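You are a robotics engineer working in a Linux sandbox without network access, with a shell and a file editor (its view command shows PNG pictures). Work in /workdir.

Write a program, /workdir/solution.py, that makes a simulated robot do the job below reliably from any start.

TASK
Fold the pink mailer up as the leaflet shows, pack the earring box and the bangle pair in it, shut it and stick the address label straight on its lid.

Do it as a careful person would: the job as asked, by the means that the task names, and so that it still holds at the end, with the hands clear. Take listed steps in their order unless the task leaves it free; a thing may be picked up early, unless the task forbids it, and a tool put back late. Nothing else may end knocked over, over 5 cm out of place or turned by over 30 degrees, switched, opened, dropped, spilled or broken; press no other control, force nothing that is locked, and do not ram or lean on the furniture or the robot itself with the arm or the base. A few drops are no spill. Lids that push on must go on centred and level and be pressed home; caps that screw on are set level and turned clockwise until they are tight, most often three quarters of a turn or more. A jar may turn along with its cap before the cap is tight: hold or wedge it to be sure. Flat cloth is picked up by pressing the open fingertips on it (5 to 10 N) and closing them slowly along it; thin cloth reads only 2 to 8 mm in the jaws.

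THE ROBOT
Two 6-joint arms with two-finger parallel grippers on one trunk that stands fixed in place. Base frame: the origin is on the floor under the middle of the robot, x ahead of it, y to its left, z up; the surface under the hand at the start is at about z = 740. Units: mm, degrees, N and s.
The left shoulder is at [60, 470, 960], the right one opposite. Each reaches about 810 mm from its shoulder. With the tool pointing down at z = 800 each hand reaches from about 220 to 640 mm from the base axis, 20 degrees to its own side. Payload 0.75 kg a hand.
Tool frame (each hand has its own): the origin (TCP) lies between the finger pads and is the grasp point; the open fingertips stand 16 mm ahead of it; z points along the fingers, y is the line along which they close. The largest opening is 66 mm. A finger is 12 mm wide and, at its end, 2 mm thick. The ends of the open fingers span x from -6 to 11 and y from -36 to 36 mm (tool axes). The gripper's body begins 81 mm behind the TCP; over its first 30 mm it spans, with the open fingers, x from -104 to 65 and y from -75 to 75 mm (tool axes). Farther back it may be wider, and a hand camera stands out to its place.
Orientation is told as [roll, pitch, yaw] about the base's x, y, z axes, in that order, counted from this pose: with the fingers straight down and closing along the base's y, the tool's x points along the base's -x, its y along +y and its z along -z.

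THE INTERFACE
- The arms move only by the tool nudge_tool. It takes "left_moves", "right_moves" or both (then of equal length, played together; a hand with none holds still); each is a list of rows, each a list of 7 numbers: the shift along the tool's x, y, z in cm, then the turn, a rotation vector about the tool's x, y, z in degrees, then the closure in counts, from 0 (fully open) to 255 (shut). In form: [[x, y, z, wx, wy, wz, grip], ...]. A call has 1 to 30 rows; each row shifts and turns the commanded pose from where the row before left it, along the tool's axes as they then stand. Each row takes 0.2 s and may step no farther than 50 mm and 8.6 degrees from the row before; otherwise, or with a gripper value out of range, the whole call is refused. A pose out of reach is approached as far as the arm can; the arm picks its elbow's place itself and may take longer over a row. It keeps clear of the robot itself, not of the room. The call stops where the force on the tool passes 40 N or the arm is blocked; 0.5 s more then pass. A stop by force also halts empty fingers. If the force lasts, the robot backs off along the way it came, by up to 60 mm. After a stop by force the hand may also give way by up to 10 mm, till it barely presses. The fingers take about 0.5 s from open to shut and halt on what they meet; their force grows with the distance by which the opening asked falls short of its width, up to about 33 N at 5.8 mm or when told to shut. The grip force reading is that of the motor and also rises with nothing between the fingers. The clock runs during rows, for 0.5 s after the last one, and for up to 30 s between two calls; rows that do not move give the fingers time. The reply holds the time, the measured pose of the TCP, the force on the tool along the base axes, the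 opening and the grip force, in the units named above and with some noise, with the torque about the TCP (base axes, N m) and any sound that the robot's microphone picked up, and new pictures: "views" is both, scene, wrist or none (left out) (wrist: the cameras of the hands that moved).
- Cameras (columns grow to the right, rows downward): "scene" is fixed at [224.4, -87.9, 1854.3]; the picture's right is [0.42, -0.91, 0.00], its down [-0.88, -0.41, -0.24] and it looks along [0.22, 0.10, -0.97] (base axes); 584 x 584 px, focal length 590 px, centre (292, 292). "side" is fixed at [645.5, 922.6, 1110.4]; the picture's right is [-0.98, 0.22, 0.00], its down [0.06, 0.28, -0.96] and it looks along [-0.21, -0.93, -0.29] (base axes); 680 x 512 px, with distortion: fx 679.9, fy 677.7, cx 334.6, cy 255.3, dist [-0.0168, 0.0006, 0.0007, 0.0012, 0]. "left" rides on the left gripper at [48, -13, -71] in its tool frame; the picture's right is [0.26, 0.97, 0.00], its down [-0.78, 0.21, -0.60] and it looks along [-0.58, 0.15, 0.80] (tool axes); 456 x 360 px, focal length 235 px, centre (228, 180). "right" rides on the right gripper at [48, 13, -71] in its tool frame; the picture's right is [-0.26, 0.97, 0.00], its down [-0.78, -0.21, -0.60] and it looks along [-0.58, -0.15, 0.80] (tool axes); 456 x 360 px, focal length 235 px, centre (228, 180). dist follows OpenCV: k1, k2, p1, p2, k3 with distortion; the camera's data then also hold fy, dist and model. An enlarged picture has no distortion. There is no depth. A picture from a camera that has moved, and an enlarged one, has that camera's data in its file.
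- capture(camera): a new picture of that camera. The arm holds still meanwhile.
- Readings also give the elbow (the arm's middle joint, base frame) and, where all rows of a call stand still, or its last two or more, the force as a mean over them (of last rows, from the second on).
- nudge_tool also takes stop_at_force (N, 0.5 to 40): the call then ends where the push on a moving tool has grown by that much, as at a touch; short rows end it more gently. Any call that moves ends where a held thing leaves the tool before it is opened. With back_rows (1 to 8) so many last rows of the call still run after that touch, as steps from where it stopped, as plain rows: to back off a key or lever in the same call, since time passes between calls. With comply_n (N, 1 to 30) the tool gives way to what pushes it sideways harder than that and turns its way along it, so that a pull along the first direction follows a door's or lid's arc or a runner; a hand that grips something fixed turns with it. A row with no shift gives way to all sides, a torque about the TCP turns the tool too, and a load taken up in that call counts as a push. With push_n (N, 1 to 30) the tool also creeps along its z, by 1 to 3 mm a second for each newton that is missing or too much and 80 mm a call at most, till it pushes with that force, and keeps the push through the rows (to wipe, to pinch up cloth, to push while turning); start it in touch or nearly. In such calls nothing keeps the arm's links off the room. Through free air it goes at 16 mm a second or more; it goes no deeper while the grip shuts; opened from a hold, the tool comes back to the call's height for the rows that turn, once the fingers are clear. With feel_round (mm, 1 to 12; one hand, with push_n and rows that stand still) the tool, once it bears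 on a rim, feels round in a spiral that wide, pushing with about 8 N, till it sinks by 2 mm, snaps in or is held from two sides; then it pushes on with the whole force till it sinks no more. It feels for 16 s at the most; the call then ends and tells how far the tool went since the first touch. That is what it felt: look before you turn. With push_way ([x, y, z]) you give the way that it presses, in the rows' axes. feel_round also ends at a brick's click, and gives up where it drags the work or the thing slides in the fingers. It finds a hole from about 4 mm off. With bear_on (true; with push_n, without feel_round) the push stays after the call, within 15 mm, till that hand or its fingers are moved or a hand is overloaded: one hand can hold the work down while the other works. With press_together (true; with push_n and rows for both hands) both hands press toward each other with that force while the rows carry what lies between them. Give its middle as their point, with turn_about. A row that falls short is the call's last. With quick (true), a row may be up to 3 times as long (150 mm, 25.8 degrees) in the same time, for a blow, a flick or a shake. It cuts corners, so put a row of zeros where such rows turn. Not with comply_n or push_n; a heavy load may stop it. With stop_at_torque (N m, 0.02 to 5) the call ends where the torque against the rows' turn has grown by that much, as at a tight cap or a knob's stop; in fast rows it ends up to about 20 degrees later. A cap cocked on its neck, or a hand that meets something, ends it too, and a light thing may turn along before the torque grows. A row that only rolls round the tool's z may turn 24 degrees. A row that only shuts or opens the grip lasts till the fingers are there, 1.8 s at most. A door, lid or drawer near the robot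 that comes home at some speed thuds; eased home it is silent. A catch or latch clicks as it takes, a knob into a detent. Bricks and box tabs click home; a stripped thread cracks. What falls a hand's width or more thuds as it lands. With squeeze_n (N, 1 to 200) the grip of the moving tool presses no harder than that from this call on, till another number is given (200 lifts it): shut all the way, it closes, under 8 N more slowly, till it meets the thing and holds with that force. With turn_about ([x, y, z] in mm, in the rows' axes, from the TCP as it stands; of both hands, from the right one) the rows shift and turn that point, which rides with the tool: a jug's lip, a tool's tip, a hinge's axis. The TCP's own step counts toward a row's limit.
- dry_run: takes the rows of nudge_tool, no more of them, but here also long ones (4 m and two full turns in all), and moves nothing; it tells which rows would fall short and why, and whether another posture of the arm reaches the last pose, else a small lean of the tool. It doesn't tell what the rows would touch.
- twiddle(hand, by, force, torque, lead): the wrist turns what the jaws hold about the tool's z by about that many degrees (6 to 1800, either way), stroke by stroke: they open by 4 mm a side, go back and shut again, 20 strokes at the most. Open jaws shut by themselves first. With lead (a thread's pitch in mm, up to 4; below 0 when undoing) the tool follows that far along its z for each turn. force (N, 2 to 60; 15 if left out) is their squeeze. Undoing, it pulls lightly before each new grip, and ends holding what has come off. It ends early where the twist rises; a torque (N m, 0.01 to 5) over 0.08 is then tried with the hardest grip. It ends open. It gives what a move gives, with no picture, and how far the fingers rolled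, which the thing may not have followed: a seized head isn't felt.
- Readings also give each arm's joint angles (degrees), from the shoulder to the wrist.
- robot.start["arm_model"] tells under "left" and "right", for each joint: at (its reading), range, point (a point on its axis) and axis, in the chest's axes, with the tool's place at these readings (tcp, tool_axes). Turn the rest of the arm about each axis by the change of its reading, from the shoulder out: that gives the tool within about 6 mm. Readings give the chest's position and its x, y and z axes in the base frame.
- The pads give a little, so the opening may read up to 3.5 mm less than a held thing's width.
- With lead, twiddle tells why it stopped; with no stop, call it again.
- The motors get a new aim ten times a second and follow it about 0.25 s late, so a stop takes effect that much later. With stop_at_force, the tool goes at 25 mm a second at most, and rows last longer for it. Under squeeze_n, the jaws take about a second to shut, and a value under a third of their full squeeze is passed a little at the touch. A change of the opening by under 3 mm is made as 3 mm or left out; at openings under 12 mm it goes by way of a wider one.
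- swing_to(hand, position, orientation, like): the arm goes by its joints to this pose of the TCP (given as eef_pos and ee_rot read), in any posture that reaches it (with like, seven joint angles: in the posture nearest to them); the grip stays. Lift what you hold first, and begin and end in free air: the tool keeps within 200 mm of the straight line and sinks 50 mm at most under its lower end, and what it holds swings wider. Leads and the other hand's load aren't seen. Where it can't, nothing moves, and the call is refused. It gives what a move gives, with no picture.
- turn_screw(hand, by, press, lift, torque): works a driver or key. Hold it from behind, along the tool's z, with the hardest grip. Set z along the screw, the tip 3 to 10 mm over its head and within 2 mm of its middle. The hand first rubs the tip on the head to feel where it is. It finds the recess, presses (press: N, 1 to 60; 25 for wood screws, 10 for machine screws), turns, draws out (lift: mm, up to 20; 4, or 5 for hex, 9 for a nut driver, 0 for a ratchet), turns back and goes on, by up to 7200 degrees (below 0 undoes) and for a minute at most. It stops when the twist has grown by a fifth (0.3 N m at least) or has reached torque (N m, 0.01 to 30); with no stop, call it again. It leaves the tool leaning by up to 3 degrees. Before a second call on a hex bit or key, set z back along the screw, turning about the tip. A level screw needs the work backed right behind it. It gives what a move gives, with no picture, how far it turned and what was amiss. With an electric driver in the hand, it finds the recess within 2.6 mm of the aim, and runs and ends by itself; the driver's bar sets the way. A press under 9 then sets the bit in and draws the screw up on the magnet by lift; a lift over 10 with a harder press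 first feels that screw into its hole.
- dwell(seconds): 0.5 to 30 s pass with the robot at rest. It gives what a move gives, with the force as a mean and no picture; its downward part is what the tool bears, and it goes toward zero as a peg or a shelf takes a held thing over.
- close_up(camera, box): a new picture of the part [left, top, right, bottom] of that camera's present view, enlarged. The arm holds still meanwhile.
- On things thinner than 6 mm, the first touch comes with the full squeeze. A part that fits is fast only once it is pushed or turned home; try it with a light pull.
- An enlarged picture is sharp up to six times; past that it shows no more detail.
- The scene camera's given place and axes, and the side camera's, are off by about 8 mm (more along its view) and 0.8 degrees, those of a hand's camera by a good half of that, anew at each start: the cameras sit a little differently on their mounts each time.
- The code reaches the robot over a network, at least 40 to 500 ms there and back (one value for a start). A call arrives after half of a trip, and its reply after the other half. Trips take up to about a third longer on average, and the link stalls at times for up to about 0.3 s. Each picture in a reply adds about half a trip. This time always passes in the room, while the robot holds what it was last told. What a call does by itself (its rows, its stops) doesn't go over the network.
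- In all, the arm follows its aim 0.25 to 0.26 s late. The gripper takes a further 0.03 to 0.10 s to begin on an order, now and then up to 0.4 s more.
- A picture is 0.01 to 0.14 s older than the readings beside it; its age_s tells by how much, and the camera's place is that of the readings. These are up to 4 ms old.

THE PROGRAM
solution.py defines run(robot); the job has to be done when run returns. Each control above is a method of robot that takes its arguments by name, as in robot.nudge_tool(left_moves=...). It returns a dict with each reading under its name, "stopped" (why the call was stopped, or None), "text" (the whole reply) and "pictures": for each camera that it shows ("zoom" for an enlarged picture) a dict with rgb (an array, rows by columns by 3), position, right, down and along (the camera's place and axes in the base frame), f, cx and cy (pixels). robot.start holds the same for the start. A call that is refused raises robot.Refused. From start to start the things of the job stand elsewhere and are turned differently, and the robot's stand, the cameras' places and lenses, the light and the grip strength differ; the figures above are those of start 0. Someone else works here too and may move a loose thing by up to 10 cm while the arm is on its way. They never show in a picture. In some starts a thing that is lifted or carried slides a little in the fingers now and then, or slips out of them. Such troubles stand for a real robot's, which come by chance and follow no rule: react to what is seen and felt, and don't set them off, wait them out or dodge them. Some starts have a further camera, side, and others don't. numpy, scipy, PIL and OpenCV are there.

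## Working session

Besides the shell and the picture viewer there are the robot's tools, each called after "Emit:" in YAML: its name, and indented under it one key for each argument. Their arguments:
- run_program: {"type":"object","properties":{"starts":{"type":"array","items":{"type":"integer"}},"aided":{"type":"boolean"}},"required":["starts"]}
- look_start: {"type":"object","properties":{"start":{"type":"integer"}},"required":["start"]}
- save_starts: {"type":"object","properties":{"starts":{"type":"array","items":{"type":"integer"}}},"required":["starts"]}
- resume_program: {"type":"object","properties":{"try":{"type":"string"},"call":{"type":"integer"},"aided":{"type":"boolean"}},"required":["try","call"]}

Start 0 reads:
t: 0.0
left_eef_pos: [372.9, 282.4, 1059.7]
left_ee_rot: [0.5, 0.9, -0.2]
left_contact_force: [-0.2, -0.6, 0.1]
left_ft_torque: [-0.01, 0.01, -0.02]
left_width: 66.0
left_grip_force: 0.0
left_joint angles: [30.9, 1.8, 0.0, 87.9, 0.0, 91.4, 30.7]
left_elbow: [119.0, 435.1, 1257.9]
right_eef_pos: [282.1, -55.9, 947.7]
right_ee_rot: [-1.1, 0.7, 0.3]
right_contact_force: [0.3, 0.4, 0.0]
right_ft_torque: [0.02, -0.02, 0.01]
right_width: 66.0
right_grip_force: 0.0
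right_joint angles: [61.7, 25.0, 0.0, 76.4, 0.1, 79.9, 61.4]
right_elbow: [145.9, -311.0, 1206.8]
chest position: [-0.1, -0.2, 960.1]
chest axes: [[1.0, 0.0, 0.0], [0.0, 1.0, 0.0], [0.0, 0.0, 1.0]]
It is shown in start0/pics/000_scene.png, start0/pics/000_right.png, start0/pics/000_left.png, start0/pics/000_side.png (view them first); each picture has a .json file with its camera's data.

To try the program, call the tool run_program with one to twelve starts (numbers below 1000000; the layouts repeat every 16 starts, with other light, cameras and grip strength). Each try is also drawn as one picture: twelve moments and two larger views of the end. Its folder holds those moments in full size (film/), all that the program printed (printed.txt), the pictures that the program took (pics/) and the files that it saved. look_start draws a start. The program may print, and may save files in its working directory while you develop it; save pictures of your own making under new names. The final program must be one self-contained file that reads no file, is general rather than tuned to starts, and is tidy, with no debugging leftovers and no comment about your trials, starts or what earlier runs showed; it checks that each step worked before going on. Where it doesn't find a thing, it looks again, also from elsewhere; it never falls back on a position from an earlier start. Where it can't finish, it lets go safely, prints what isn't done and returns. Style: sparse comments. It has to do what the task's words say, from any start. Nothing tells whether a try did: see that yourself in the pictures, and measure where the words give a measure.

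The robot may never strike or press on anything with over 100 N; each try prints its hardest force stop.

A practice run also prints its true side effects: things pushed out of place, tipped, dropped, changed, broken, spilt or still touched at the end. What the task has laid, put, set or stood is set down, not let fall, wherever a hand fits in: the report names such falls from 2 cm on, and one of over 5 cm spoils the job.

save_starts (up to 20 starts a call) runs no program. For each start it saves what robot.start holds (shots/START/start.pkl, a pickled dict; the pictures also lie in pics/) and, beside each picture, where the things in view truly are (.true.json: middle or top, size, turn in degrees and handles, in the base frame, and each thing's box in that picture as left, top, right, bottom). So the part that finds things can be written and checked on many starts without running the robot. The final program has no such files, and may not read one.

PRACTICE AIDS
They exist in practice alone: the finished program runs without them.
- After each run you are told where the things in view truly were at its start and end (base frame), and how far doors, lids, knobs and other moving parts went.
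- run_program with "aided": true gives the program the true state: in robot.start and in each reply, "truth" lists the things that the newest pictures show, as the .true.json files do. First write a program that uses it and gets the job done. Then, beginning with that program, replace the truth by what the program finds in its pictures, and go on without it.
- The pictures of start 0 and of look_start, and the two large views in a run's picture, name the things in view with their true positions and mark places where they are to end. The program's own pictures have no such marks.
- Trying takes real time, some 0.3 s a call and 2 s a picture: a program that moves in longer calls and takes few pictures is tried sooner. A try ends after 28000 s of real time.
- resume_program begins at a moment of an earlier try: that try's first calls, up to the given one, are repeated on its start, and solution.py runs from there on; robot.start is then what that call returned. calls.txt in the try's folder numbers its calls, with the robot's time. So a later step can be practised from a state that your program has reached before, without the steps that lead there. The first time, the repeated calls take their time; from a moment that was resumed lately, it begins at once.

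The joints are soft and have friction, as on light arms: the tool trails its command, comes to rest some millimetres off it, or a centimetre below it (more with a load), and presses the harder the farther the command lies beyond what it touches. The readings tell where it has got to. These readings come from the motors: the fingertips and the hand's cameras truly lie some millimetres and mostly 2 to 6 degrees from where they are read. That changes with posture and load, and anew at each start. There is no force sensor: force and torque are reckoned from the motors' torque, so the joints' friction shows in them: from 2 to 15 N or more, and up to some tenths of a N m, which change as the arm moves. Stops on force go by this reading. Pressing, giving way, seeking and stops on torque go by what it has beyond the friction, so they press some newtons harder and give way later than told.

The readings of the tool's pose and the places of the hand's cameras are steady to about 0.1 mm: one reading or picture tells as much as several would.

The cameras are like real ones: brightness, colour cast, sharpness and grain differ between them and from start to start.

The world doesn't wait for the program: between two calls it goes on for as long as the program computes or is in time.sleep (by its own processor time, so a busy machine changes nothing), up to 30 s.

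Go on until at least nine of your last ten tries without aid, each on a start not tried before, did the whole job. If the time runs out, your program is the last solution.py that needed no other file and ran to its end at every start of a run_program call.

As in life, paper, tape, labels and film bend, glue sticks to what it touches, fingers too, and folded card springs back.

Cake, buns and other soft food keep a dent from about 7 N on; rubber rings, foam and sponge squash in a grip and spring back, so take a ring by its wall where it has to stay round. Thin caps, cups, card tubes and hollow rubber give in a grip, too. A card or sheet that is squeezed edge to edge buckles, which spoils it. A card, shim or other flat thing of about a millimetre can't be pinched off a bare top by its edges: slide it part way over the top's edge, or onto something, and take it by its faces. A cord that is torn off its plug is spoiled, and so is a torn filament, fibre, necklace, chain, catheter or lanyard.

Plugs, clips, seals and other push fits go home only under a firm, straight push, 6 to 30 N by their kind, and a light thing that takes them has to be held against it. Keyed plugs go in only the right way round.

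```bash
cd /workdir; ls -laR . | head -50; cat start0/pics/*.json; nproc; free -g; python3 -V
```

```text
.:
total 16
drwxr-xr-x  4 agent agent 4096 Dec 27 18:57 .
drwxr-xr-x 22 root  root  4096 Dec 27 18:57 ..
drwxr-xr-x  2 agent agent 4096 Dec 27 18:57 pics
drwxr-xr-x  3 agent agent 4096 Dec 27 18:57 start0

./pics:
total 8
drwxr-xr-x 2 agent agent 4096 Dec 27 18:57 .
drwxr-xr-x 4 agent agent 4096 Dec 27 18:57 ..

./start0:
total 12
drwxr-xr-x 3 agent agent 4096 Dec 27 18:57 .
drwxr-xr-x 4 agent agent 4096 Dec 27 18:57 ..
drwxr-xr-x 2 agent agent 4096 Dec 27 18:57 pics

./start0/pics:
total 1576
drwxr-xr-x 2 agent agent   4096 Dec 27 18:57 .
drwxr-xr-x 3 agent agent   4096 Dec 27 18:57 ..
-rw-r--r-- 1 agent agent    194 Jan  1  1970 000_left.json
-rw-r--r-- 1 agent agent 258690 Jan  1  1970 000_left.png
-rw-r--r-- 1 agent agent    198 Jan  1  1970 000_right.json
-rw-r--r-- 1 agent agent 238979 Jan  1  1970 000_right.png
-rw-r--r-- 1 agent agent    195 Jan  1  1970 000_scene.json
-rw-r--r-- 1 agent agent 570315 Jan  1  1970 000_scene.png
-rw-r--r-- 1 agent agent    271 Jan  1  1970 000_side.json
-rw-r--r-- 1 agent agent 511335 Jan  1  1970 000_side.png
{"position": [326.1, 269.4, 1131.3], "right": [-0.2537, 0.9672, 0.0137], "down": [0.7865, 0.198, 0.5851], "along": [0.5632, 0.1592, -0.8109], "f": 234.9, "cx": 228.0, "cy": 180.0, "age_s": 0.02}{"position": [233.9, -41.7, 1018.8], "right": [0.2493, 0.9682, -0.0217], "down": [0.7849, -0.1888, 0.5903], "along": [0.5673, -0.1642, -0.8069], "f": 234.9, "cx": 228.0, "cy": 180.0, "age_s": 0.049}{"position": [224.4, -87.9, 1854.3], "right": [0.4186, -0.9082, 0.0], "down": [-0.882, -0.4065, -0.2384], "along": [0.2165, 0.0998, -0.9712], "f": 589.6, "cx": 292.0, "cy": 292.0, "age_s": 0.088}{"position": [645.5, 922.6, 1110.4], "right":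 [-0.9755, 0.22, 0.0], "down": [0.0638, 0.2831, -0.957], "along": [-0.2105, -0.9335, -0.2902], "f": 679.9, "cx": 334.6, "cy": 255.3, "fy": 677.7, "dist": [-0.0168, 0.0006, 0.0007, 0.0012, 0], "model": "radial", "age_s": 0.056}2
               total        used        free      shared  buff/cache   available
Mem:               3           0           3           0           0           3
Swap:              0           0           0
Python 3.13.15
```

View /workdir/start0/pics/000_scene.png

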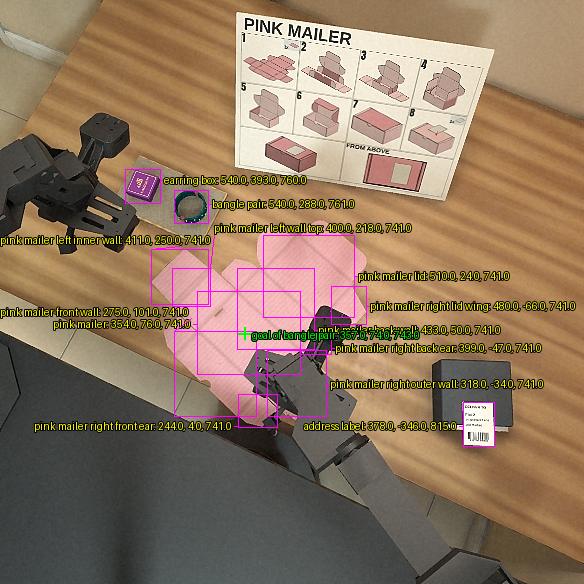

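View /workdir/start0/pics/000_right.png

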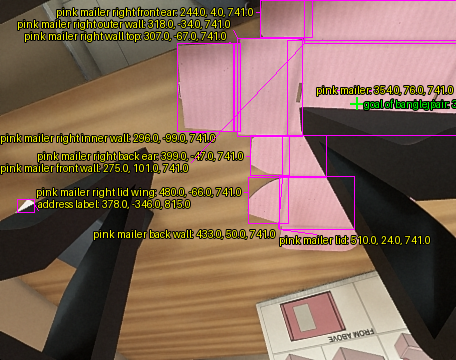

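View /workdir/start0/pics/000_left.png

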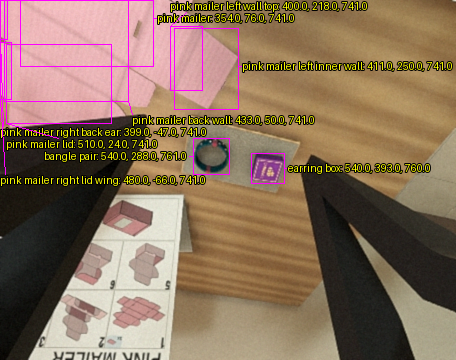

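View /workdir/start0/pics/000_side.png

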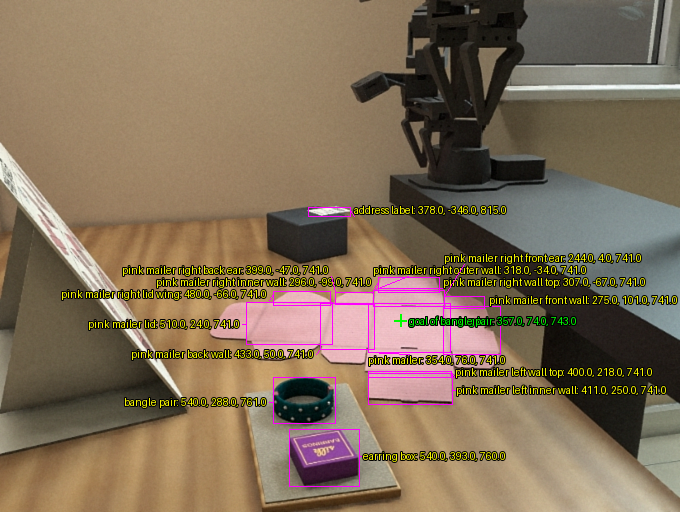

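Emit:
save_starts:
  starts: [0,1,2,3,4,5,6,7,8,9,10,11,12,13,14,15]

```text
shots/0: start.pkl, pics/000_scene.true.json, pics/000_right.true.json, pics/000_left.true.json, pics/000_side.true.json
shots/1: start.pkl, pics/000_scene.true.json, pics/000_right.true.json, pics/000_left.true.json, pics/000_side.true.json
shots/2: start.pkl, pics/000_scene.true.json, pics/000_right.true.json, pics/000_left.true.json, pics/000_side.true.json
shots/3: start.pkl, pics/000_scene.true.json, pics/000_right.true.json, pics/000_left.true.json, pics/000_side.true.json
shots/4: start.pkl, pics/000_scene.true.json, pics/000_right.true.json, pics/000_left.true.json, pics/000_side.true.json
shots/5: start.pkl, pics/000_scene.true.json, pics/000_right.true.json, pics/000_left.true.json, pics/000_side.true.json
shots/6: start.pkl, pics/000_scene.true.json, pics/000_right.true.json, pics/000_left.true.json, pics/000_side.true.json
shots/7: start.pkl, pics/000_scene.true.json, pics/000_right.true.json, pics/000_left.true.json, pics/000_side.true.json
shots/8: start.pkl, pics/000_scene.true.json, pics/000_right.true.json, pics/000_left.true.json, pics/000_side.true.json
shots/9: start.pkl, pics/000_scene.true.json, pics/000_right.true.json, pics/000_left.true.json, pics/000_side.true.json
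shots/10: start.pkl, pics/000_scene.true.json, pics/000_right.true.json, pics/000_left.true.json, pics/000_side.true.json
shots/11: start.pkl, pics/000_scene.true.json, pics/000_right.true.json, pics/000_left.true.json, pics/000_side.true.json
shots/12: start.pkl, pics/000_scene.true.json, pics/000_right.true.json, pics/000_left.true.json, pics/000_side.true.json
shots/13: start.pkl, pics/000_scene.true.json, pics/000_right.true.json, pics/000_left.true.json, pics/000_side.true.json
shots/14: start.pkl, pics/000_scene.true.json, pics/000_right.true.json, pics/000_left.true.json, pics/000_side.true.json
shots/15: start.pkl, pics/000_scene.true.json, pics/000_right.true.json, pics/000_left.true.json, pics/000_side.true.json
```

```bash
cd /workdir; ls -R shots | head -40; cat shots/0/pics/*scene*.true.json; pip list 2>/dev/null
```

```text
shots:
0
1
10
11
12
13
14
15
2
3
4
5
6
7
8
9

shots/0:
pics
start.pkl

shots/0/pics:
000_left.json
000_left.png
000_left.true.json
000_right.json
000_right.png
000_right.true.json
000_scene.json
000_scene.png
000_scene.true.json
000_side.json
000_side.png
000_side.true.json

shots/1:
pics
start.pkl

{"time_s": 0.0, "things": [{"name": "pink mailer", "centre": [354.0, 76.0, 741.0], "size": [166.0, 103.0, 3.0], "yaw": -108.0, "tilt": 0, "foot_top_z": [740.0, 743.0], "box": [197, 291, 300, 374]}, {"name": "earring box", "centre": [540.0, 393.0, 760.0], "size": [50.0, 50.0, 19.0], "yaw": 6.0, "tilt": 0, "foot_top_z": [751.0, 770.0], "box": [125, 169, 160, 203]}, {"name": "pink mailer inside", "top": [357.0, 74.0, 743.0], "size": [122.0, 76.0], "yaw": -108.0}, {"name": "bangle pair", "centre": [540.0, 288.0, 761.0], "size": [63.0, 63.0, 21.0], "yaw": 0.0, "tilt": 0, "foot_top_z": [751.0, 772.0], "box": [174, 190, 208, 223]}, {"name": "address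 label", "centre": [378.0, -346.0, 815.0], "size": [50.0, 70.0, 0.0], "yaw": -68.0, "tilt": 0, "foot_top_z": [815.0, 816.0], "box": [463, 402, 494, 446]}, {"name": "pink mailer right wall top", "centre": [307.0, -67.0, 741.0], "moves": "turns", "axis": [-0.95, 0.31, 0.0], "pivot": [308.0, -63.0, 741.0], "now": -0.0, "shut_open": [90.0, 0.0]}, {"name": "pink mailer right inner wall", "centre": [296.0, -99.0, 741.0], "handles": [[289.0, -121.0, 741.0]], "moves": "turns", "axis": [-0.95, 0.31, 0.0], "pivot": [306.0, -70.0, 741.0], "now": -0.0, "shut_open": [90.0, 0.0]}, {"name": "pink mailer right outer wall", "centre": [318.0, -34.0, 741.0], "moves": "turns", "axis": [-0.95, 0.31, 0.0], "pivot": [328.0, -4.0, 741.0], "now": -0.0, "shut_open": [90.0, 0.0], "box": [267, 350, 326, 416]}, {"name": "pink mailer right front ear", "centre": [244.0, 4.0, 741.0], "handles": [[242.0, -14.0, 741.0]], "moves": "turns", "axis": [-0.95, 0.31, 0.0], "pivot": [249.0, 26.0, 741.0], "now": -0.0, "shut_open": [90.0, 0.0], "box": [238, 394, 277, 427]}, {"name": "pink mailer right back ear", "centre": [399.0, -47.0, 741.0], "handles": [[390.0, -62.0, 741.0]], "moves": "turns", "axis": [-0.95, 0.31, 0.0], "pivot": [408.0, -26.0, 741.0], "now": 0.0, "shut_open": [90.0, 0.0], "box": [300, 339, 331, 354]}, {"name": "pink mailer front wall", "centre": [275.0, 101.0, 741.0], "moves": "turns", "axis": [0.31, 0.95, 0.0], "pivot": [305.0, 92.0, 741.0], "now": 0.0, "shut_open": [90.0, 0.0], "box": [174, 331, 256, 416]}, {"name": "pink mailer back wall", "centre": [433.0, 50.0, 741.0], "moves": "turns", "axis": [-0.31, -0.95, 0.0], "pivot": [402.0, 60.0, 741.0], "now": -0.0, "shut_open": [90.0, 0.0], "box": [237, 268, 314, 349]}, {"name": "pink mailer right lid wing", "centre": [480.0, -66.0, 741.0], "handles":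 [[482.0, -91.0, 741.0]], "moves": "turns", "axis": [-0.95, 0.31, 0.0], "pivot": [486.0, -44.0, 741.0], "now": 0.0, "shut_open": [90.0, 0.0], "box": [331, 286, 366, 324]}, {"name": "pink mailer lid", "centre": [510.0, 24.0, 741.0], "moves": "turns", "axis": [-0.31, -0.95, 0.0], "pivot": [462.0, 40.0, 741.0], "now": -0.0, "shut_open": [90.0, 0.0], "box": [263, 235, 354, 317]}, {"name": "pink mailer left inner wall", "centre": [411.0, 250.0, 741.0], "handles": [[418.0, 272.0, 741.0]], "moves": "turns", "axis": [0.95, -0.31, 0.0], "pivot": [401.0, 221.0, 741.0], "now": -0.0, "shut_open": [90.0, 0.0], "box": [151, 249, 208, 304]}, {"name": "pink mailer left wall top", "centre": [400.0, 218.0, 741.0], "moves": "turns", "axis": [0.95, -0.31, 0.0], "pivot": [399.0, 215.0, 741.0], "now": -0.0, "shut_open": [90.0, 0.0], "box": [172, 268, 210, 306]}]}
```

```bash
cd /workdir; python3 -c "
import json,glob,pickle
for s in range(16):
    th={}
    for f in glob.glob(f'shots/{s}/pics/*.true.json'):
        for t in json.load(open(f))['things']: th[t['name']]=t
    print(s)
    for n in ['pink mailer','earring box','bangle pair','address label']:
        t=th.get(n)
        if t: print('   ',n,t['centre'],t['size'],t['yaw'],t['foot_top_z'])
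    if s==0: print(list(th))
d=pickle.load(open('shots/0/start.pkl','rb'))
for k,v in d.items():
    if k!='pictures': print(k,v)
"
python3 -c "
from PIL import Image
W=Image.new('RGB',(584*4,584*2))
for k in range(2):
  for i in range(8):
    W.paste(Image.open(f'/workdir/shots/{i+8*k}/pics/000_scene.png'),(584*(i%4),584*(i//4)))
  W.save(f'/workdir/m{k}.png')
"; python3 -c "import cv2,scipy,numpy;print(cv2.__version__,scipy.__version__,numpy.__version__)"; python3 -c "import mujoco"; python3 -c "import matplotlib"; which gcc g++
```

```text
0
    pink mailer [354.0, 76.0, 741.0] [166.0, 103.0, 3.0] -108.0 [740.0, 743.0]
    earring box [540.0, 393.0, 760.0] [50.0, 50.0, 19.0] 6.0 [751.0, 770.0]
    bangle pair [540.0, 288.0, 761.0] [63.0, 63.0, 21.0] 0.0 [751.0, 772.0]
    address label [378.0, -346.0, 815.0] [50.0, 70.0, 0.0] -68.0 [815.0, 816.0]
['pink mailer', 'earring box', 'pink mailer inside', 'bangle pair', 'address label', 'pink mailer right wall top', 'pink mailer right inner wall', 'pink mailer right outer wall', 'pink mailer right front ear', 'pink mailer right back ear', 'pink mailer front wall', 'pink mailer back wall', 'pink mailer right lid wing', 'pink mailer lid', 'pink mailer left inner wall', 'pink mailer left wall top']
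1
    pink mailer [290.0, 32.0, 741.0] [166.0, 103.0, 3.0] -78.0 [740.0, 743.0]
    earring box [358.0, 451.0, 760.0] [50.0, 50.0, 19.0] -30.0 [751.0, 770.0]
    bangle pair [297.0, 365.0, 761.0] [63.0, 63.0, 21.0] -36.0 [751.0, 772.0]
    address label [396.0, -325.0, 815.0] [50.0, 70.0, 0.0] -67.0 [815.0, 816.0]
2
    pink mailer [357.0, 43.0, 741.0] [166.0, 103.0, 3.0] -62.0 [740.0, 743.0]
    earring box [422.0, 333.0, 760.0] [50.0, 50.0, 19.0] 138.0 [751.0, 770.0]
    bangle pair [500.0, 403.0, 761.0] [63.0, 63.0, 21.0] 132.0 [751.0, 772.0]
    address label [389.0, -361.0, 815.0] [50.0, 70.0, 0.0] -53.0 [815.0, 816.0]
3
    pink mailer [362.0, 34.0, 741.0] [166.0, 103.0, 3.0] -92.0 [740.0, 743.0]
    earring box [585.0, 383.0, 760.0] [50.0, 50.0, 19.0] -49.0 [751.0, 770.0]
    bangle pair [499.0, 322.0, 761.0] [63.0, 63.0, 21.0] -55.0 [751.0, 772.0]
    address label [447.0, -332.0, 815.0] [50.0, 70.0, 0.0] -85.0 [815.0, 816.0]
4
    pink mailer [250.0, -43.0, 741.0] [166.0, 103.0, 3.0] -66.0 [740.0, 743.0]
    earring box [342.0, 339.0, 760.0] [50.0, 50.0, 19.0] 7.0 [751.0, 770.0]
    bangle pair [344.0, 234.0, 761.0] [63.0, 63.0, 21.0] 1.0 [751.0, 772.0]
    address label [310.0, -379.0, 815.0] [50.0, 70.0, 0.0] -73.0 [815.0, 816.0]
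5
    pink mailer [293.0, -3.0, 741.0] [166.0, 103.0, 3.0] -112.0 [740.0, 743.0]
    earring box [311.0, 377.0, 760.0] [50.0, 50.0, 19.0] 159.0 [751.0, 770.0]
    bangle pair [360.0, 470.0, 761.0] [63.0, 63.0, 21.0] 153.0 [751.0, 772.0]
    address label [336.0, -276.0, 815.0] [50.0, 70.0, 0.0] -105.0 [815.0, 816.0]
6
    pink mailer [260.0, -38.0, 741.0] [166.0, 103.0, 3.0] -106.0 [740.0, 743.0]
    earring box [307.0, 321.0, 760.0] [50.0, 50.0, 19.0] 67.0 [751.0, 770.0]
    bangle pair [399.0, 270.0, 761.0] [63.0, 63.0, 21.0] 61.0 [751.0, 772.0]
    address label [345.0, -370.0, 815.0] [50.0, 70.0, 0.0] -74.0 [815.0, 816.0]
7
    pink mailer [265.0, -50.0, 741.0] [166.0, 103.0, 3.0] -118.0 [740.0, 743.0]
    earring box [413.0, 357.0, 760.0] [50.0, 50.0, 19.0] -4.0 [751.0, 770.0]
    bangle pair [395.0, 253.0, 761.0] [63.0, 63.0, 21.0] -10.0 [751.0, 772.0]
    address label [379.0, -374.0, 815.0] [50.0, 70.0, 0.0] -70.0 [815.0, 816.0]
8
    pink mailer [308.0, -62.0, 741.0] [166.0, 103.0, 3.0] -73.0 [740.0, 743.0]
    earring box [494.0, 299.0, 760.0] [50.0, 50.0, 19.0] -101.0 [751.0, 770.0]
    bangle pair [394.0, 329.0, 761.0] [63.0, 63.0, 21.0] -107.0 [751.0, 772.0]
    address label [365.0, -367.0, 815.0] [50.0, 70.0, 0.0] -56.0 [815.0, 816.0]
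9
    pink mailer [270.0, 81.0, 741.0] [166.0, 103.0, 3.0] -93.0 [740.0, 743.0]
    earring box [455.0, 411.0, 760.0] [50.0, 50.0, 19.0] -32.0 [751.0, 770.0]
    bangle pair [390.0, 328.0, 761.0] [63.0, 63.0, 21.0] -38.0 [751.0, 772.0]
    address label [372.0, -315.0, 815.0] [50.0, 70.0, 0.0] -104.0 [815.0, 816.0]
10
    pink mailer [293.0, 7.0, 741.0] [166.0, 103.0, 3.0] -88.0 [740.0, 743.0]
    earring box [357.0, 300.0, 760.0] [50.0, 50.0, 19.0] 118.0 [751.0, 770.0]
    bangle pair [454.0, 339.0, 761.0] [63.0, 63.0, 21.0] 112.0 [751.0, 772.0]
    address label [402.0, -362.0, 815.0] [50.0, 70.0, 0.0] -100.0 [815.0, 816.0]
11
    pink mailer [358.0, 52.0, 741.0] [166.0, 103.0, 3.0] -80.0 [740.0, 743.0]
    earring box [325.0, 413.0, 760.0] [50.0, 50.0, 19.0] 73.0 [751.0, 770.0]
    bangle pair [422.0, 371.0, 761.0] [63.0, 63.0, 21.0] 67.0 [751.0, 772.0]
    address label [362.0, -293.0, 815.0] [50.0, 70.0, 0.0] -72.0 [815.0, 816.0]
12
    pink mailer [327.0, -100.0, 741.0] [166.0, 103.0, 3.0] -82.0 [740.0, 743.0]
    earring box [389.0, 270.0, 760.0] [50.0, 50.0, 19.0] 100.0 [751.0, 770.0]
    bangle pair [494.0, 279.0, 761.0] [63.0, 63.0, 21.0] 94.0 [751.0, 772.0]
    address label [332.0, -434.0, 815.0] [50.0, 70.0, 0.0] -100.0 [815.0, 816.0]
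13
    pink mailer [260.0, -5.0, 741.0] [166.0, 103.0, 3.0] -116.0 [740.0, 743.0]
    earring box [439.0, 345.0, 760.0] [50.0, 50.0, 19.0] -127.0 [751.0, 770.0]
    bangle pair [363.0, 417.0, 761.0] [63.0, 63.0, 21.0] -133.0 [751.0, 772.0]
    address label [345.0, -315.0, 815.0] [50.0, 70.0, 0.0] -96.0 [815.0, 816.0]
14
    pink mailer [236.0, -1.0, 741.0] [166.0, 103.0, 3.0] -97.0 [740.0, 743.0]
    earring box [434.0, 373.0, 760.0] [50.0, 50.0, 19.0] -133.0 [751.0, 770.0]
    bangle pair [365.0, 452.0, 761.0] [63.0, 63.0, 21.0] -139.0 [751.0, 772.0]
    address label [398.0, -256.0, 815.0] [50.0, 70.0, 0.0] -89.0 [815.0, 816.0]
15
    pink mailer [382.0, -136.0, 741.0] [166.0, 103.0, 3.0] -109.0 [740.0, 743.0]
    earring box [479.0, 177.0, 760.0] [50.0, 50.0, 19.0] -115.0 [751.0, 770.0]
    bangle pair [388.0, 230.0, 761.0] [63.0, 63.0, 21.0] -121.0 [751.0, 772.0]
    address label [429.0, -462.0, 815.0] [50.0, 70.0, 0.0] -115.0 [815.0, 816.0]
stopped None
text t: 0.0
left_eef_pos: [372.9, 282.4, 1059.7]
left_ee_rot: [0.5, 0.9, -0.2]
left_contact_force: [-0.2, -0.6, 0.1]
left_ft_torque: [-0.01, 0.01, -0.02]
left_width: 66.0
left_grip_force: 0.0
left_joint angles: [30.9, 1.8, 0.0, 87.9, 0.0, 91.4, 30.7]
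left_elbow: [119.0, 435.1, 1257.9]
right_eef_pos: [282.1, -55.9, 947.7]
right_ee_rot: [-1.1, 0.7, 0.3]
right_contact_force: [0.3, 0.4, 0.0]
right_ft_torque: [0.02, -0.02, 0.01]
right_width: 66.0
right_grip_force: 0.0
right_joint angles: [61.7, 25.0, 0.0, 76.4, 0.1, 79.9, 61.4]
right_elbow: [145.9, -311.0, 1206.8]
chest position: [-0.1, -0.2, 960.1]
chest axes: [[1.0, 0.0, 0.0], [0.0, 1.0, 0.0], [0.0, 0.0, 1.0]]
t 0.0
left_eef_pos [372.9, 282.4, 1059.7]
left_ee_rot [0.5, 0.9, -0.2]
left_contact_force [-0.2, -0.6, 0.1]
left_ft_torque [-0.01, 0.01, -0.02]
left_width 66.0
left_grip_force 0.0
left_joint angles [30.9, 1.8, 0.0, 87.9, 0.0, 91.4, 30.7]
left_elbow [119.0, 435.1, 1257.9]
right_eef_pos [282.1, -55.9, 947.7]
right_ee_rot [-1.1, 0.7, 0.3]
right_contact_force [0.3, 0.4, 0.0]
right_ft_torque [0.02, -0.02, 0.01]
right_width 66.0
right_grip_force 0.0
right_joint angles [61.7, 25.0, 0.0, 76.4, 0.1, 79.9, 61.4]
right_elbow [145.9, -311.0, 1206.8]
chest position [-0.1, -0.2, 960.1]
chest axes [[1.0, 0.0, 0.0], [0.0, 1.0, 0.0], [0.0, 0.0, 1.0]]
arm_model {'left': {'at': [30.94, 1.77, 0.0, 87.94, 0.05, 91.42, 30.69], 'range': [[-175.0, 175.0], [-104.0, 70.0], [0.0, 0.0], [2.0, 178.0], [-175.0, 175.0], [-105.0, 126.0], [-175.0, 175.0]], 'point': [[60.0, 470.0, -48.0], [60.0, 470.0, 0.0], [60.0, 470.0, 0.0], [119.0, 434.6, 298.0], [290.6, 331.8, 299.0], [376.3, 280.4, 299.5], [374.5, 281.4, 194.8]], 'axis': [[0.0, 0.0, -1.0], [0.5141, 0.8577, 0.0], [0.0, 0.0, 0.0], [0.5141, 0.8577, 0.0], [-0.8577, 0.5141, -0.0051], [0.5141, 0.8577, -0.0008], [0.0173, -0.0094, 0.9998]], 'slides': [False, False, False, False, False, False, False], 'tcp': [373.0, 282.3, 99.8], 'tool_axes': [[-0.9999, 0.0035, 0.0165], [0.0037, 1.0, 0.0093], [-0.0165, 0.0094, -0.9998]]}, 'right': {'at': [61.75, 24.98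, 0.0, 76.44, 0.13, 79.93, 61.36], 'range': [[-175.0, 175.0], [-104.0, 70.0], [0.0, 0.0], [2.0, 178.0], [-175.0, 175.0], [-105.0, 126.0], [-175.0, 175.0]], 'point': [[60.0, -470.0, -48.0], [60.0, -470.0, 0.0], [60.0, -470.0, 0.0], [145.5, -310.9, 246.8], [238.3, -138.2, 207.2], [284.7, -51.8, 187.4], [283.3, -53.9, 82.7]], 'axis': [[0.0, 0.0, 1.0], [-0.8809, 0.4734, 0.0], [0.0, 0.0, 0.0], [-0.8809, 0.4734, 0.0], [0.464, 0.8634, -0.198], [-0.8806, 0.4738, 0.0023], [-0.0131, -0.0196, -0.9997]], 'slides': [False, False, False, False, False, False, False], 'tcp': [282.2, -55.7, -12.3], 'tool_axes': [[-0.9999, -0.0054, 0.0124], [-0.0056, 0.9998, -0.0195], [-0.0123, -0.0196, -0.9997]]}}
4.12.0 1.16.1 2.3.5Traceback (most recent call last):
  File "<string>", line 1, in <module>
    import matplotlib
ModuleNotFoundError: No module named 'matplotlib'
which: no gcc in (/usr/local/sbin:/usr/local/bin:/usr/sbin:/usr/bin:/sbin:/bin)
which: no g++ in (/usr/local/sbin:/usr/local/bin:/usr/sbin:/usr/bin:/sbin:/bin)
```

View /workdir/m0.png

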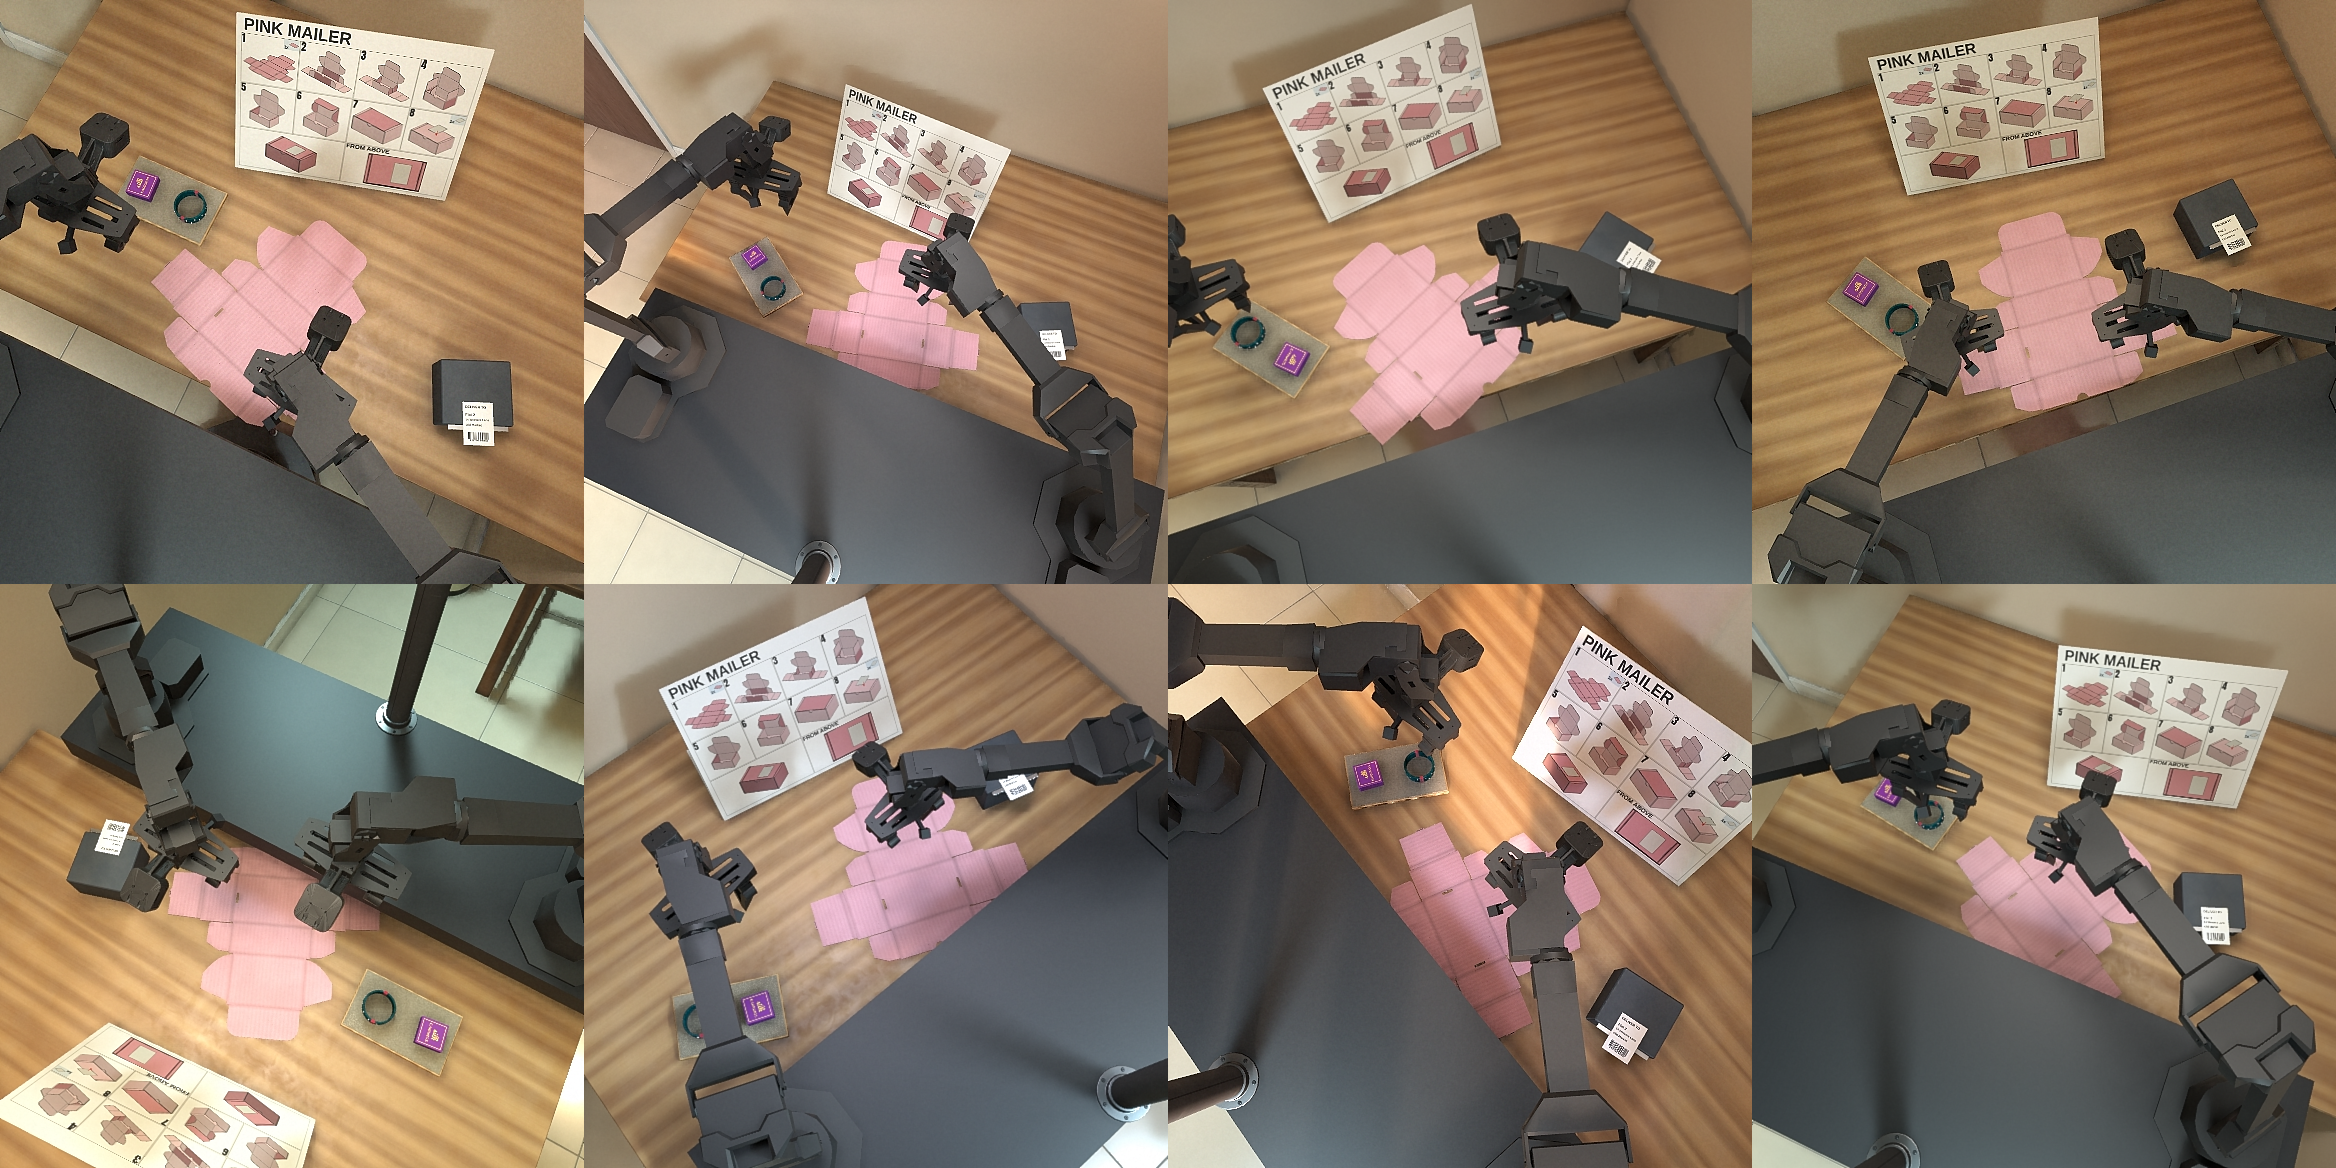

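View /workdir/m1.png

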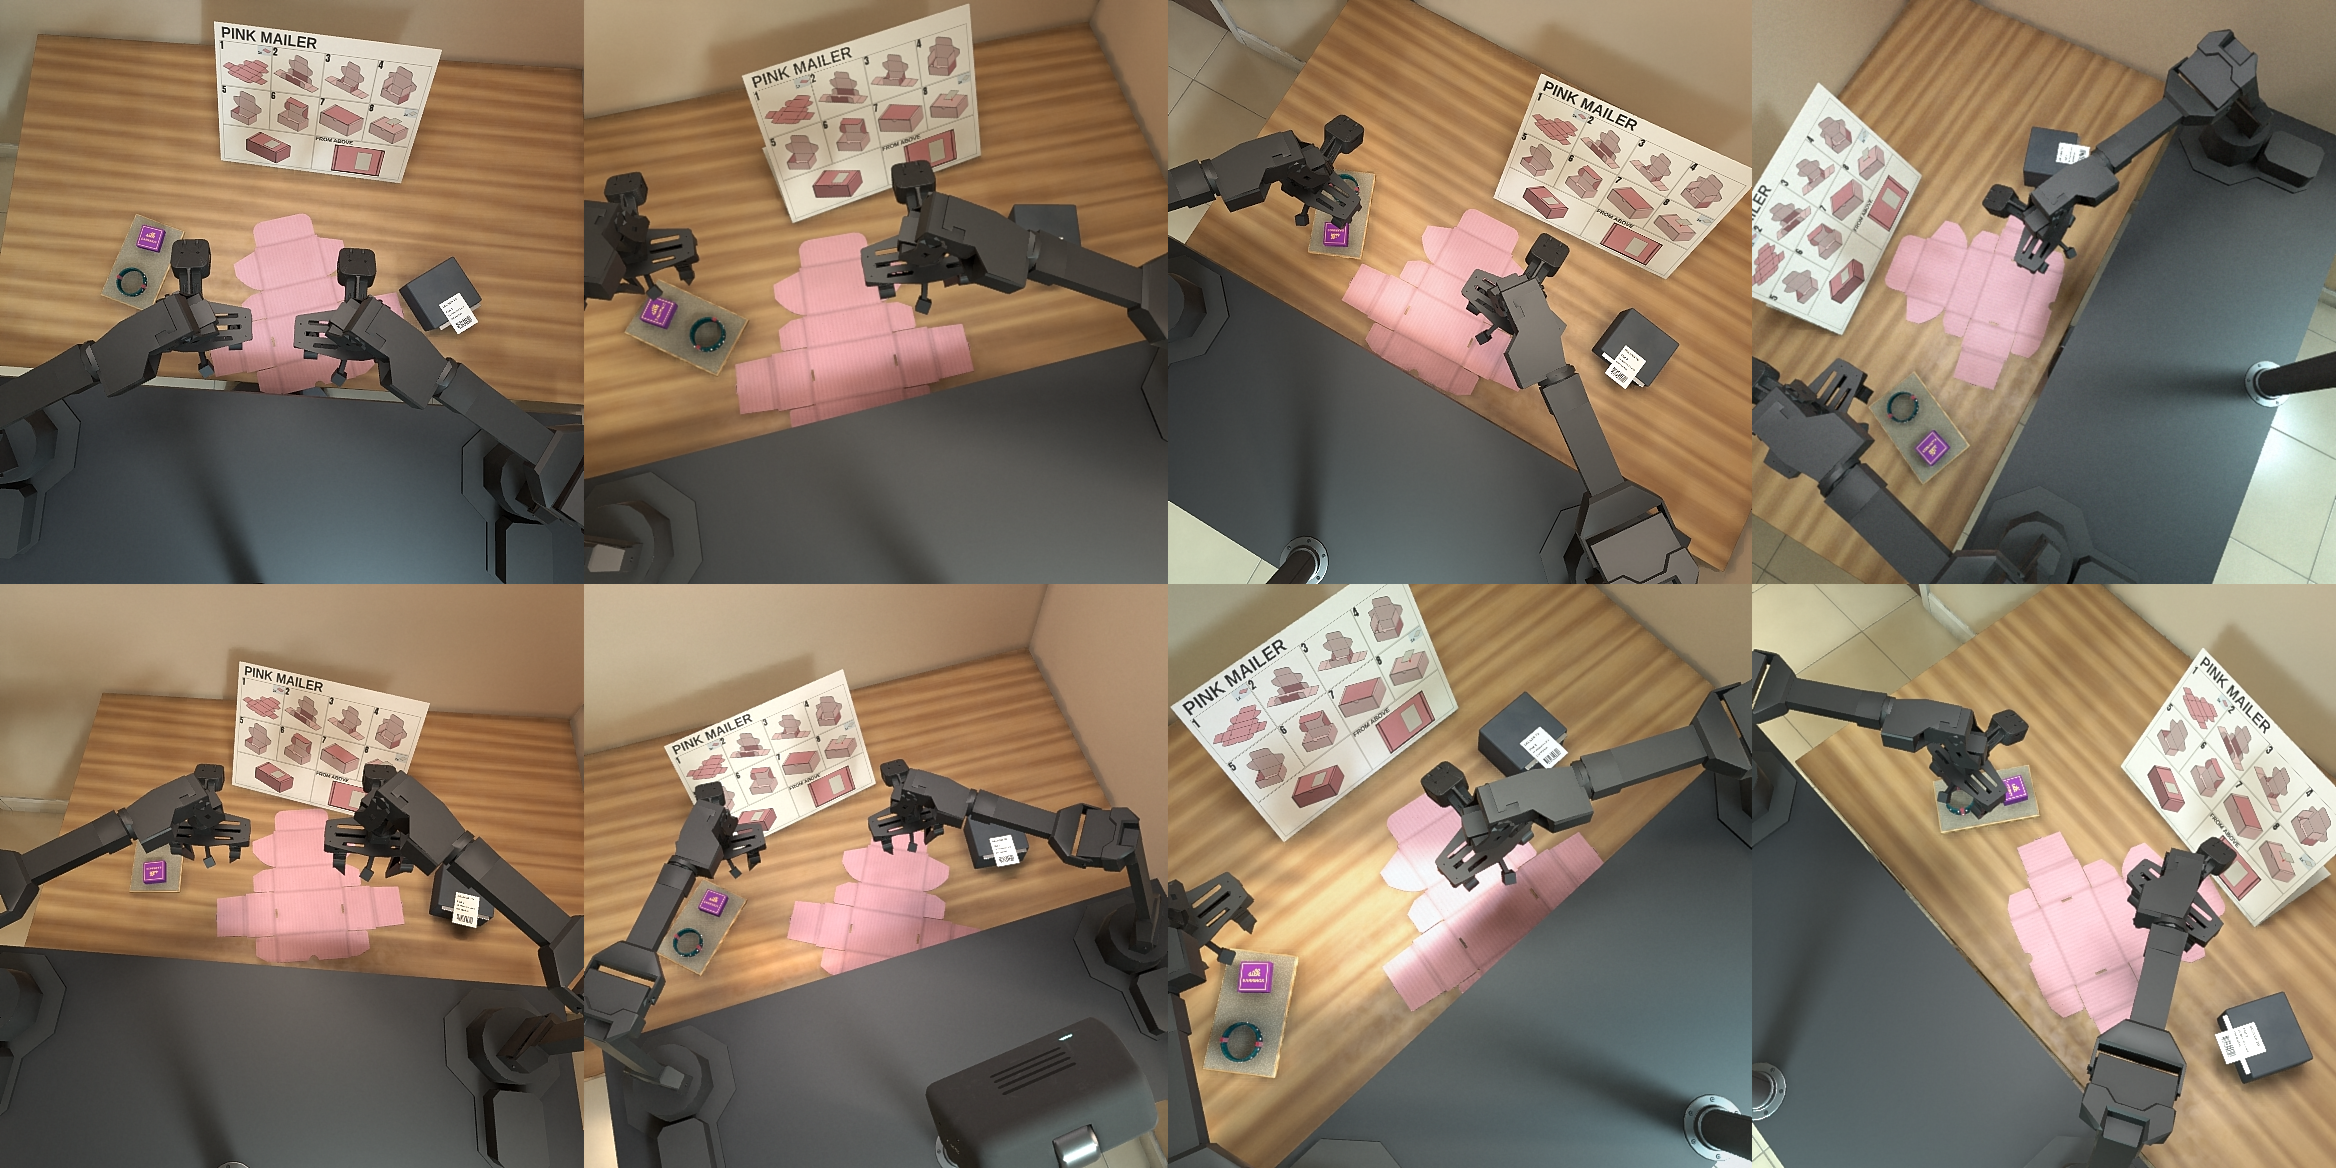

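Emit:
run_program:
  starts: [0]
  aided: true

```text
start 0: the program ran to its end; ended at 11 s after 15 calls; force stops 0; side effects: none; picture: runs/002_start0/film.png
truly, at the start (base frame, mm): pink mailer middle [354.0, 76.0, 741.0], turned -108.0 degrees; earring box middle [540.0, 393.0, 760.0], turned 6.0 degrees; pink mailer inside top [357.0, 74.0, 743.0], turned -108.0 degrees; bangle pair middle [540.0, 288.0, 761.0], turned 0.0 degrees; address label middle [378.0, -346.0, 815.0], turned -68.0 degrees; pink mailer right wall top middle [307.0, -67.0, 741.0], turned to -0.0 degrees (shut 90.0, open 0.0); pink mailer right inner wall middle [296.0, -99.0, 741.0], turned to -0.0 degrees (shut 90.0, open 0.0); pink mailer right outer wall middle [318.0, -34.0, 741.0], turned to -0.0 degrees (shut 90.0, open 0.0); pink mailer right front ear middle [244.0, 4.0, 741.0], turned to -0.0 degrees (shut 90.0, open 0.0); pink mailer right back ear middle [399.0, -47.0, 741.0], turned to 0.0 degrees (shut 90.0, open 0.0); pink mailer front wall middle [275.0, 101.0, 741.0], turned to 0.0 degrees (shut 90.0, open 0.0); pink mailer back wall middle [433.0, 50.0, 741.0], turned to -0.0 degrees (shut 90.0, open 0.0); pink mailer right lid wing middle [480.0, -66.0, 741.0], turned to 0.0 degrees (shut 90.0, open 0.0); pink mailer lid middle [510.0, 24.0, 741.0], turned to -0.0 degrees (shut 90.0, open 0.0); pink mailer left inner wall middle [411.0, 250.0, 741.0], turned to -0.0 degrees (shut 90.0, open 0.0); pink mailer left wall top middle [400.0, 218.0, 741.0], turned to -0.0 degrees (shut 90.0, open 0.0)
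truly, at the end (base frame, mm): pink mailer middle [354.0, 76.0, 741.0], turned -108.0 degrees; earring box middle [540.0, 393.0, 760.0], turned 6.0 degrees; pink mailer inside top [357.0, 74.0, 743.0], turned -108.0 degrees; bangle pair middle [540.0, 288.0, 761.0], turned 0.0 degrees; address label middle [378.0, -346.0, 815.0], turned -68.0 degrees; label feeder middle [422.0, -328.0, 777.0], turned -68.0 degrees; order board middle [540.0, 338.0, 745.0], turned 0.0 degrees; pink mailer left inner wall middle [411.0, 250.0, 741.0], turned to -0.0 degrees (shut 90.0, open 0.0); pink mailer left wall top middle [400.0, 218.0, 741.0], turned to -0.0 degrees (shut 90.0, open 0.0); pink mailer left front ear middle [308.0, 198.0, 741.0], turned to -0.0 degrees (shut 90.0, open 0.0); pink mailer right inner wall middle [296.0, -99.0, 741.0], turned to -0.0 degrees (shut 90.0, open 0.0); pink mailer left outer wall middle [389.0, 185.0, 741.0], turned to -0.0 degrees (shut 90.0, open 0.0); pink mailer right wall top middle [307.0, -67.0, 741.0], turned to -0.0 degrees (shut 90.0, open 0.0)
truly, parts that move: pink mailer right wall top turns from 90 (shut) to 0 (open) degrees: -0 at the start, -0 to -0 on the way, -0 at the end; pink mailer right inner wall turns from 90 (shut) to 0 (open) degrees: -0 at the start, -0 to -0 on the way, -0 at the end; pink mailer right outer wall turns from 90 (shut) to 0 (open) degrees: -0 at the start, -0 to -0 on the way, -0 at the end; pink mailer right front ear turns from 90 (shut) to 0 (open) degrees: -0 at the start, -0 to -0 on the way, -0 at the end; pink mailer right back ear turns from 90 (shut) to 0 (open) degrees: 0 at the start, 0 to 0 on the way, 0 at the end; pink mailer front wall turns from 90 (shut) to 0 (open) degrees: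 0 at the start, 0 to 0 on the way, 0 at the end; pink mailer back wall turns from 90 (shut) to 0 (open) degrees: -0 at the start, -0 to -0 on the way, -0 at the end; pink mailer right lid wing turns from 90 (shut) to 0 (open) degrees: 0 at the start, 0 to 0 on the way, 0 at the end
.0, 393.0, 760.0], "size": [50.0, 50.0, 19.0], "yaw": 6.0, "tilt": 0, "foot_top_z": [751.0, 770.0]}, {"name": "pink mailer inside", "top": [357.0, 74.0, 743.0], "size": [122.0, 76.0], "yaw": -108.0}, {"name": "bangle pair", "centre": [540.0, 288.0, 761.0], "size": [63.0, 63.0, 21.0], "yaw": 0.0, "tilt": 0, "foot_top_z": [751.0, 772.0]}, {"name": "address label", "centre": [378.0, -346.0, 815.0], "size": [50.0, 70.0, 0.0], "yaw": -68.0, "tilt": 0, "foot_top_z": [815.0, 816.0]}, {"name": "label feeder", "centre": [422.0, -328.0, 777.0], "size": [120.0, 118.0, 75.0], "yaw": -68.0, "tilt": 0, "foot_top_z": [740.0, 815.0]}, {"name": "order board", "centre": [540.0, 338.0, 745.0], "size": [120.0, 200.0, 11.0], "yaw": 0.0, "tilt": 0, "foot_top_z": [740.0, 751.0]}, {"name": "pink mailer left inner wall", "centre": [411.0, 250.0, 741.0], "handles": [[418.0, 272.0, 741.0]], "moves": "turns", "axis": [0.95, -0.31, 0.0], "pivot": [401.0, 221.0, 741.0], "now": -0.0, "shut_open": [90.0, 0.0]}, {"name": "pink mailer left wall top", "centre": [400.0, 218.0, 741.0], "moves": "turns", "axis": [0.95, -0.31, 0.0], "pivot": [399.0, 215.0, 741.0], "now": -0.0, "shut_open": [90.0, 0.0]}, {"name": "pink mailer left front ear", "centre": [308.0, 198.0, 741.0], "handles": [[317.0, 213.0, 741.0]], "moves": "turns", "axis": [0.95, -0.31, 0.0], "pivot": [299.0, 178.0, 741.0], "now": -0.0, "shut_open": [90.0, 0.0]}, {"name": "pink mailer right inner wall", "centre": [296.0, -99.0, 741.0], "handles": [[289.0, -121.0, 741.0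]], "moves": "turns", "axis": [-0.95, 0.31, 0.0], "pivot": [306.0, -70.0, 741.0], "now": -0.0, "shut_open": [90.0, 0.0]}, {"name": "pink mailer left outer wall", "centre": [389.0, 185.0, 741.0], "moves": "turns", "axis": [0.95, -0.31, 0.0], "pivot": [379.0, 155.0, 741.0], "now": -0.0, "shut_open": [90.0, 0.0]}, {"name": "pink mailer right wall top", "centre": [307.0, -67.0, 741.0], "moves": "turns", "axis": [-0.95, 0.31, 0.0], "pivot": [308.0, -63.0, 741.0], "now": -0.0, "shut_open": [90.0, 0.0]}]
2.16 times; it has an f, cx and cy of its own (584, 584, 3)
4.33 times; it has an f, cx and cy of its own (584, 584, 3)
4.33 times; it has an f, cx and cy of its own (584, 584, 3)
4.49 times; it has an f, cx and cy of its own (584, 584, 3)
4.17 times; it has an f, cx and cy of its own (584, 584, 3)
2.43 times; it has an f, cx and cy of its own (584, 584, 3)
5.84 times; it has an f, cx and cy of its own (584, 584, 3)
4.87 times; it has an f, cx and cy of its own (584, 584, 3)
```

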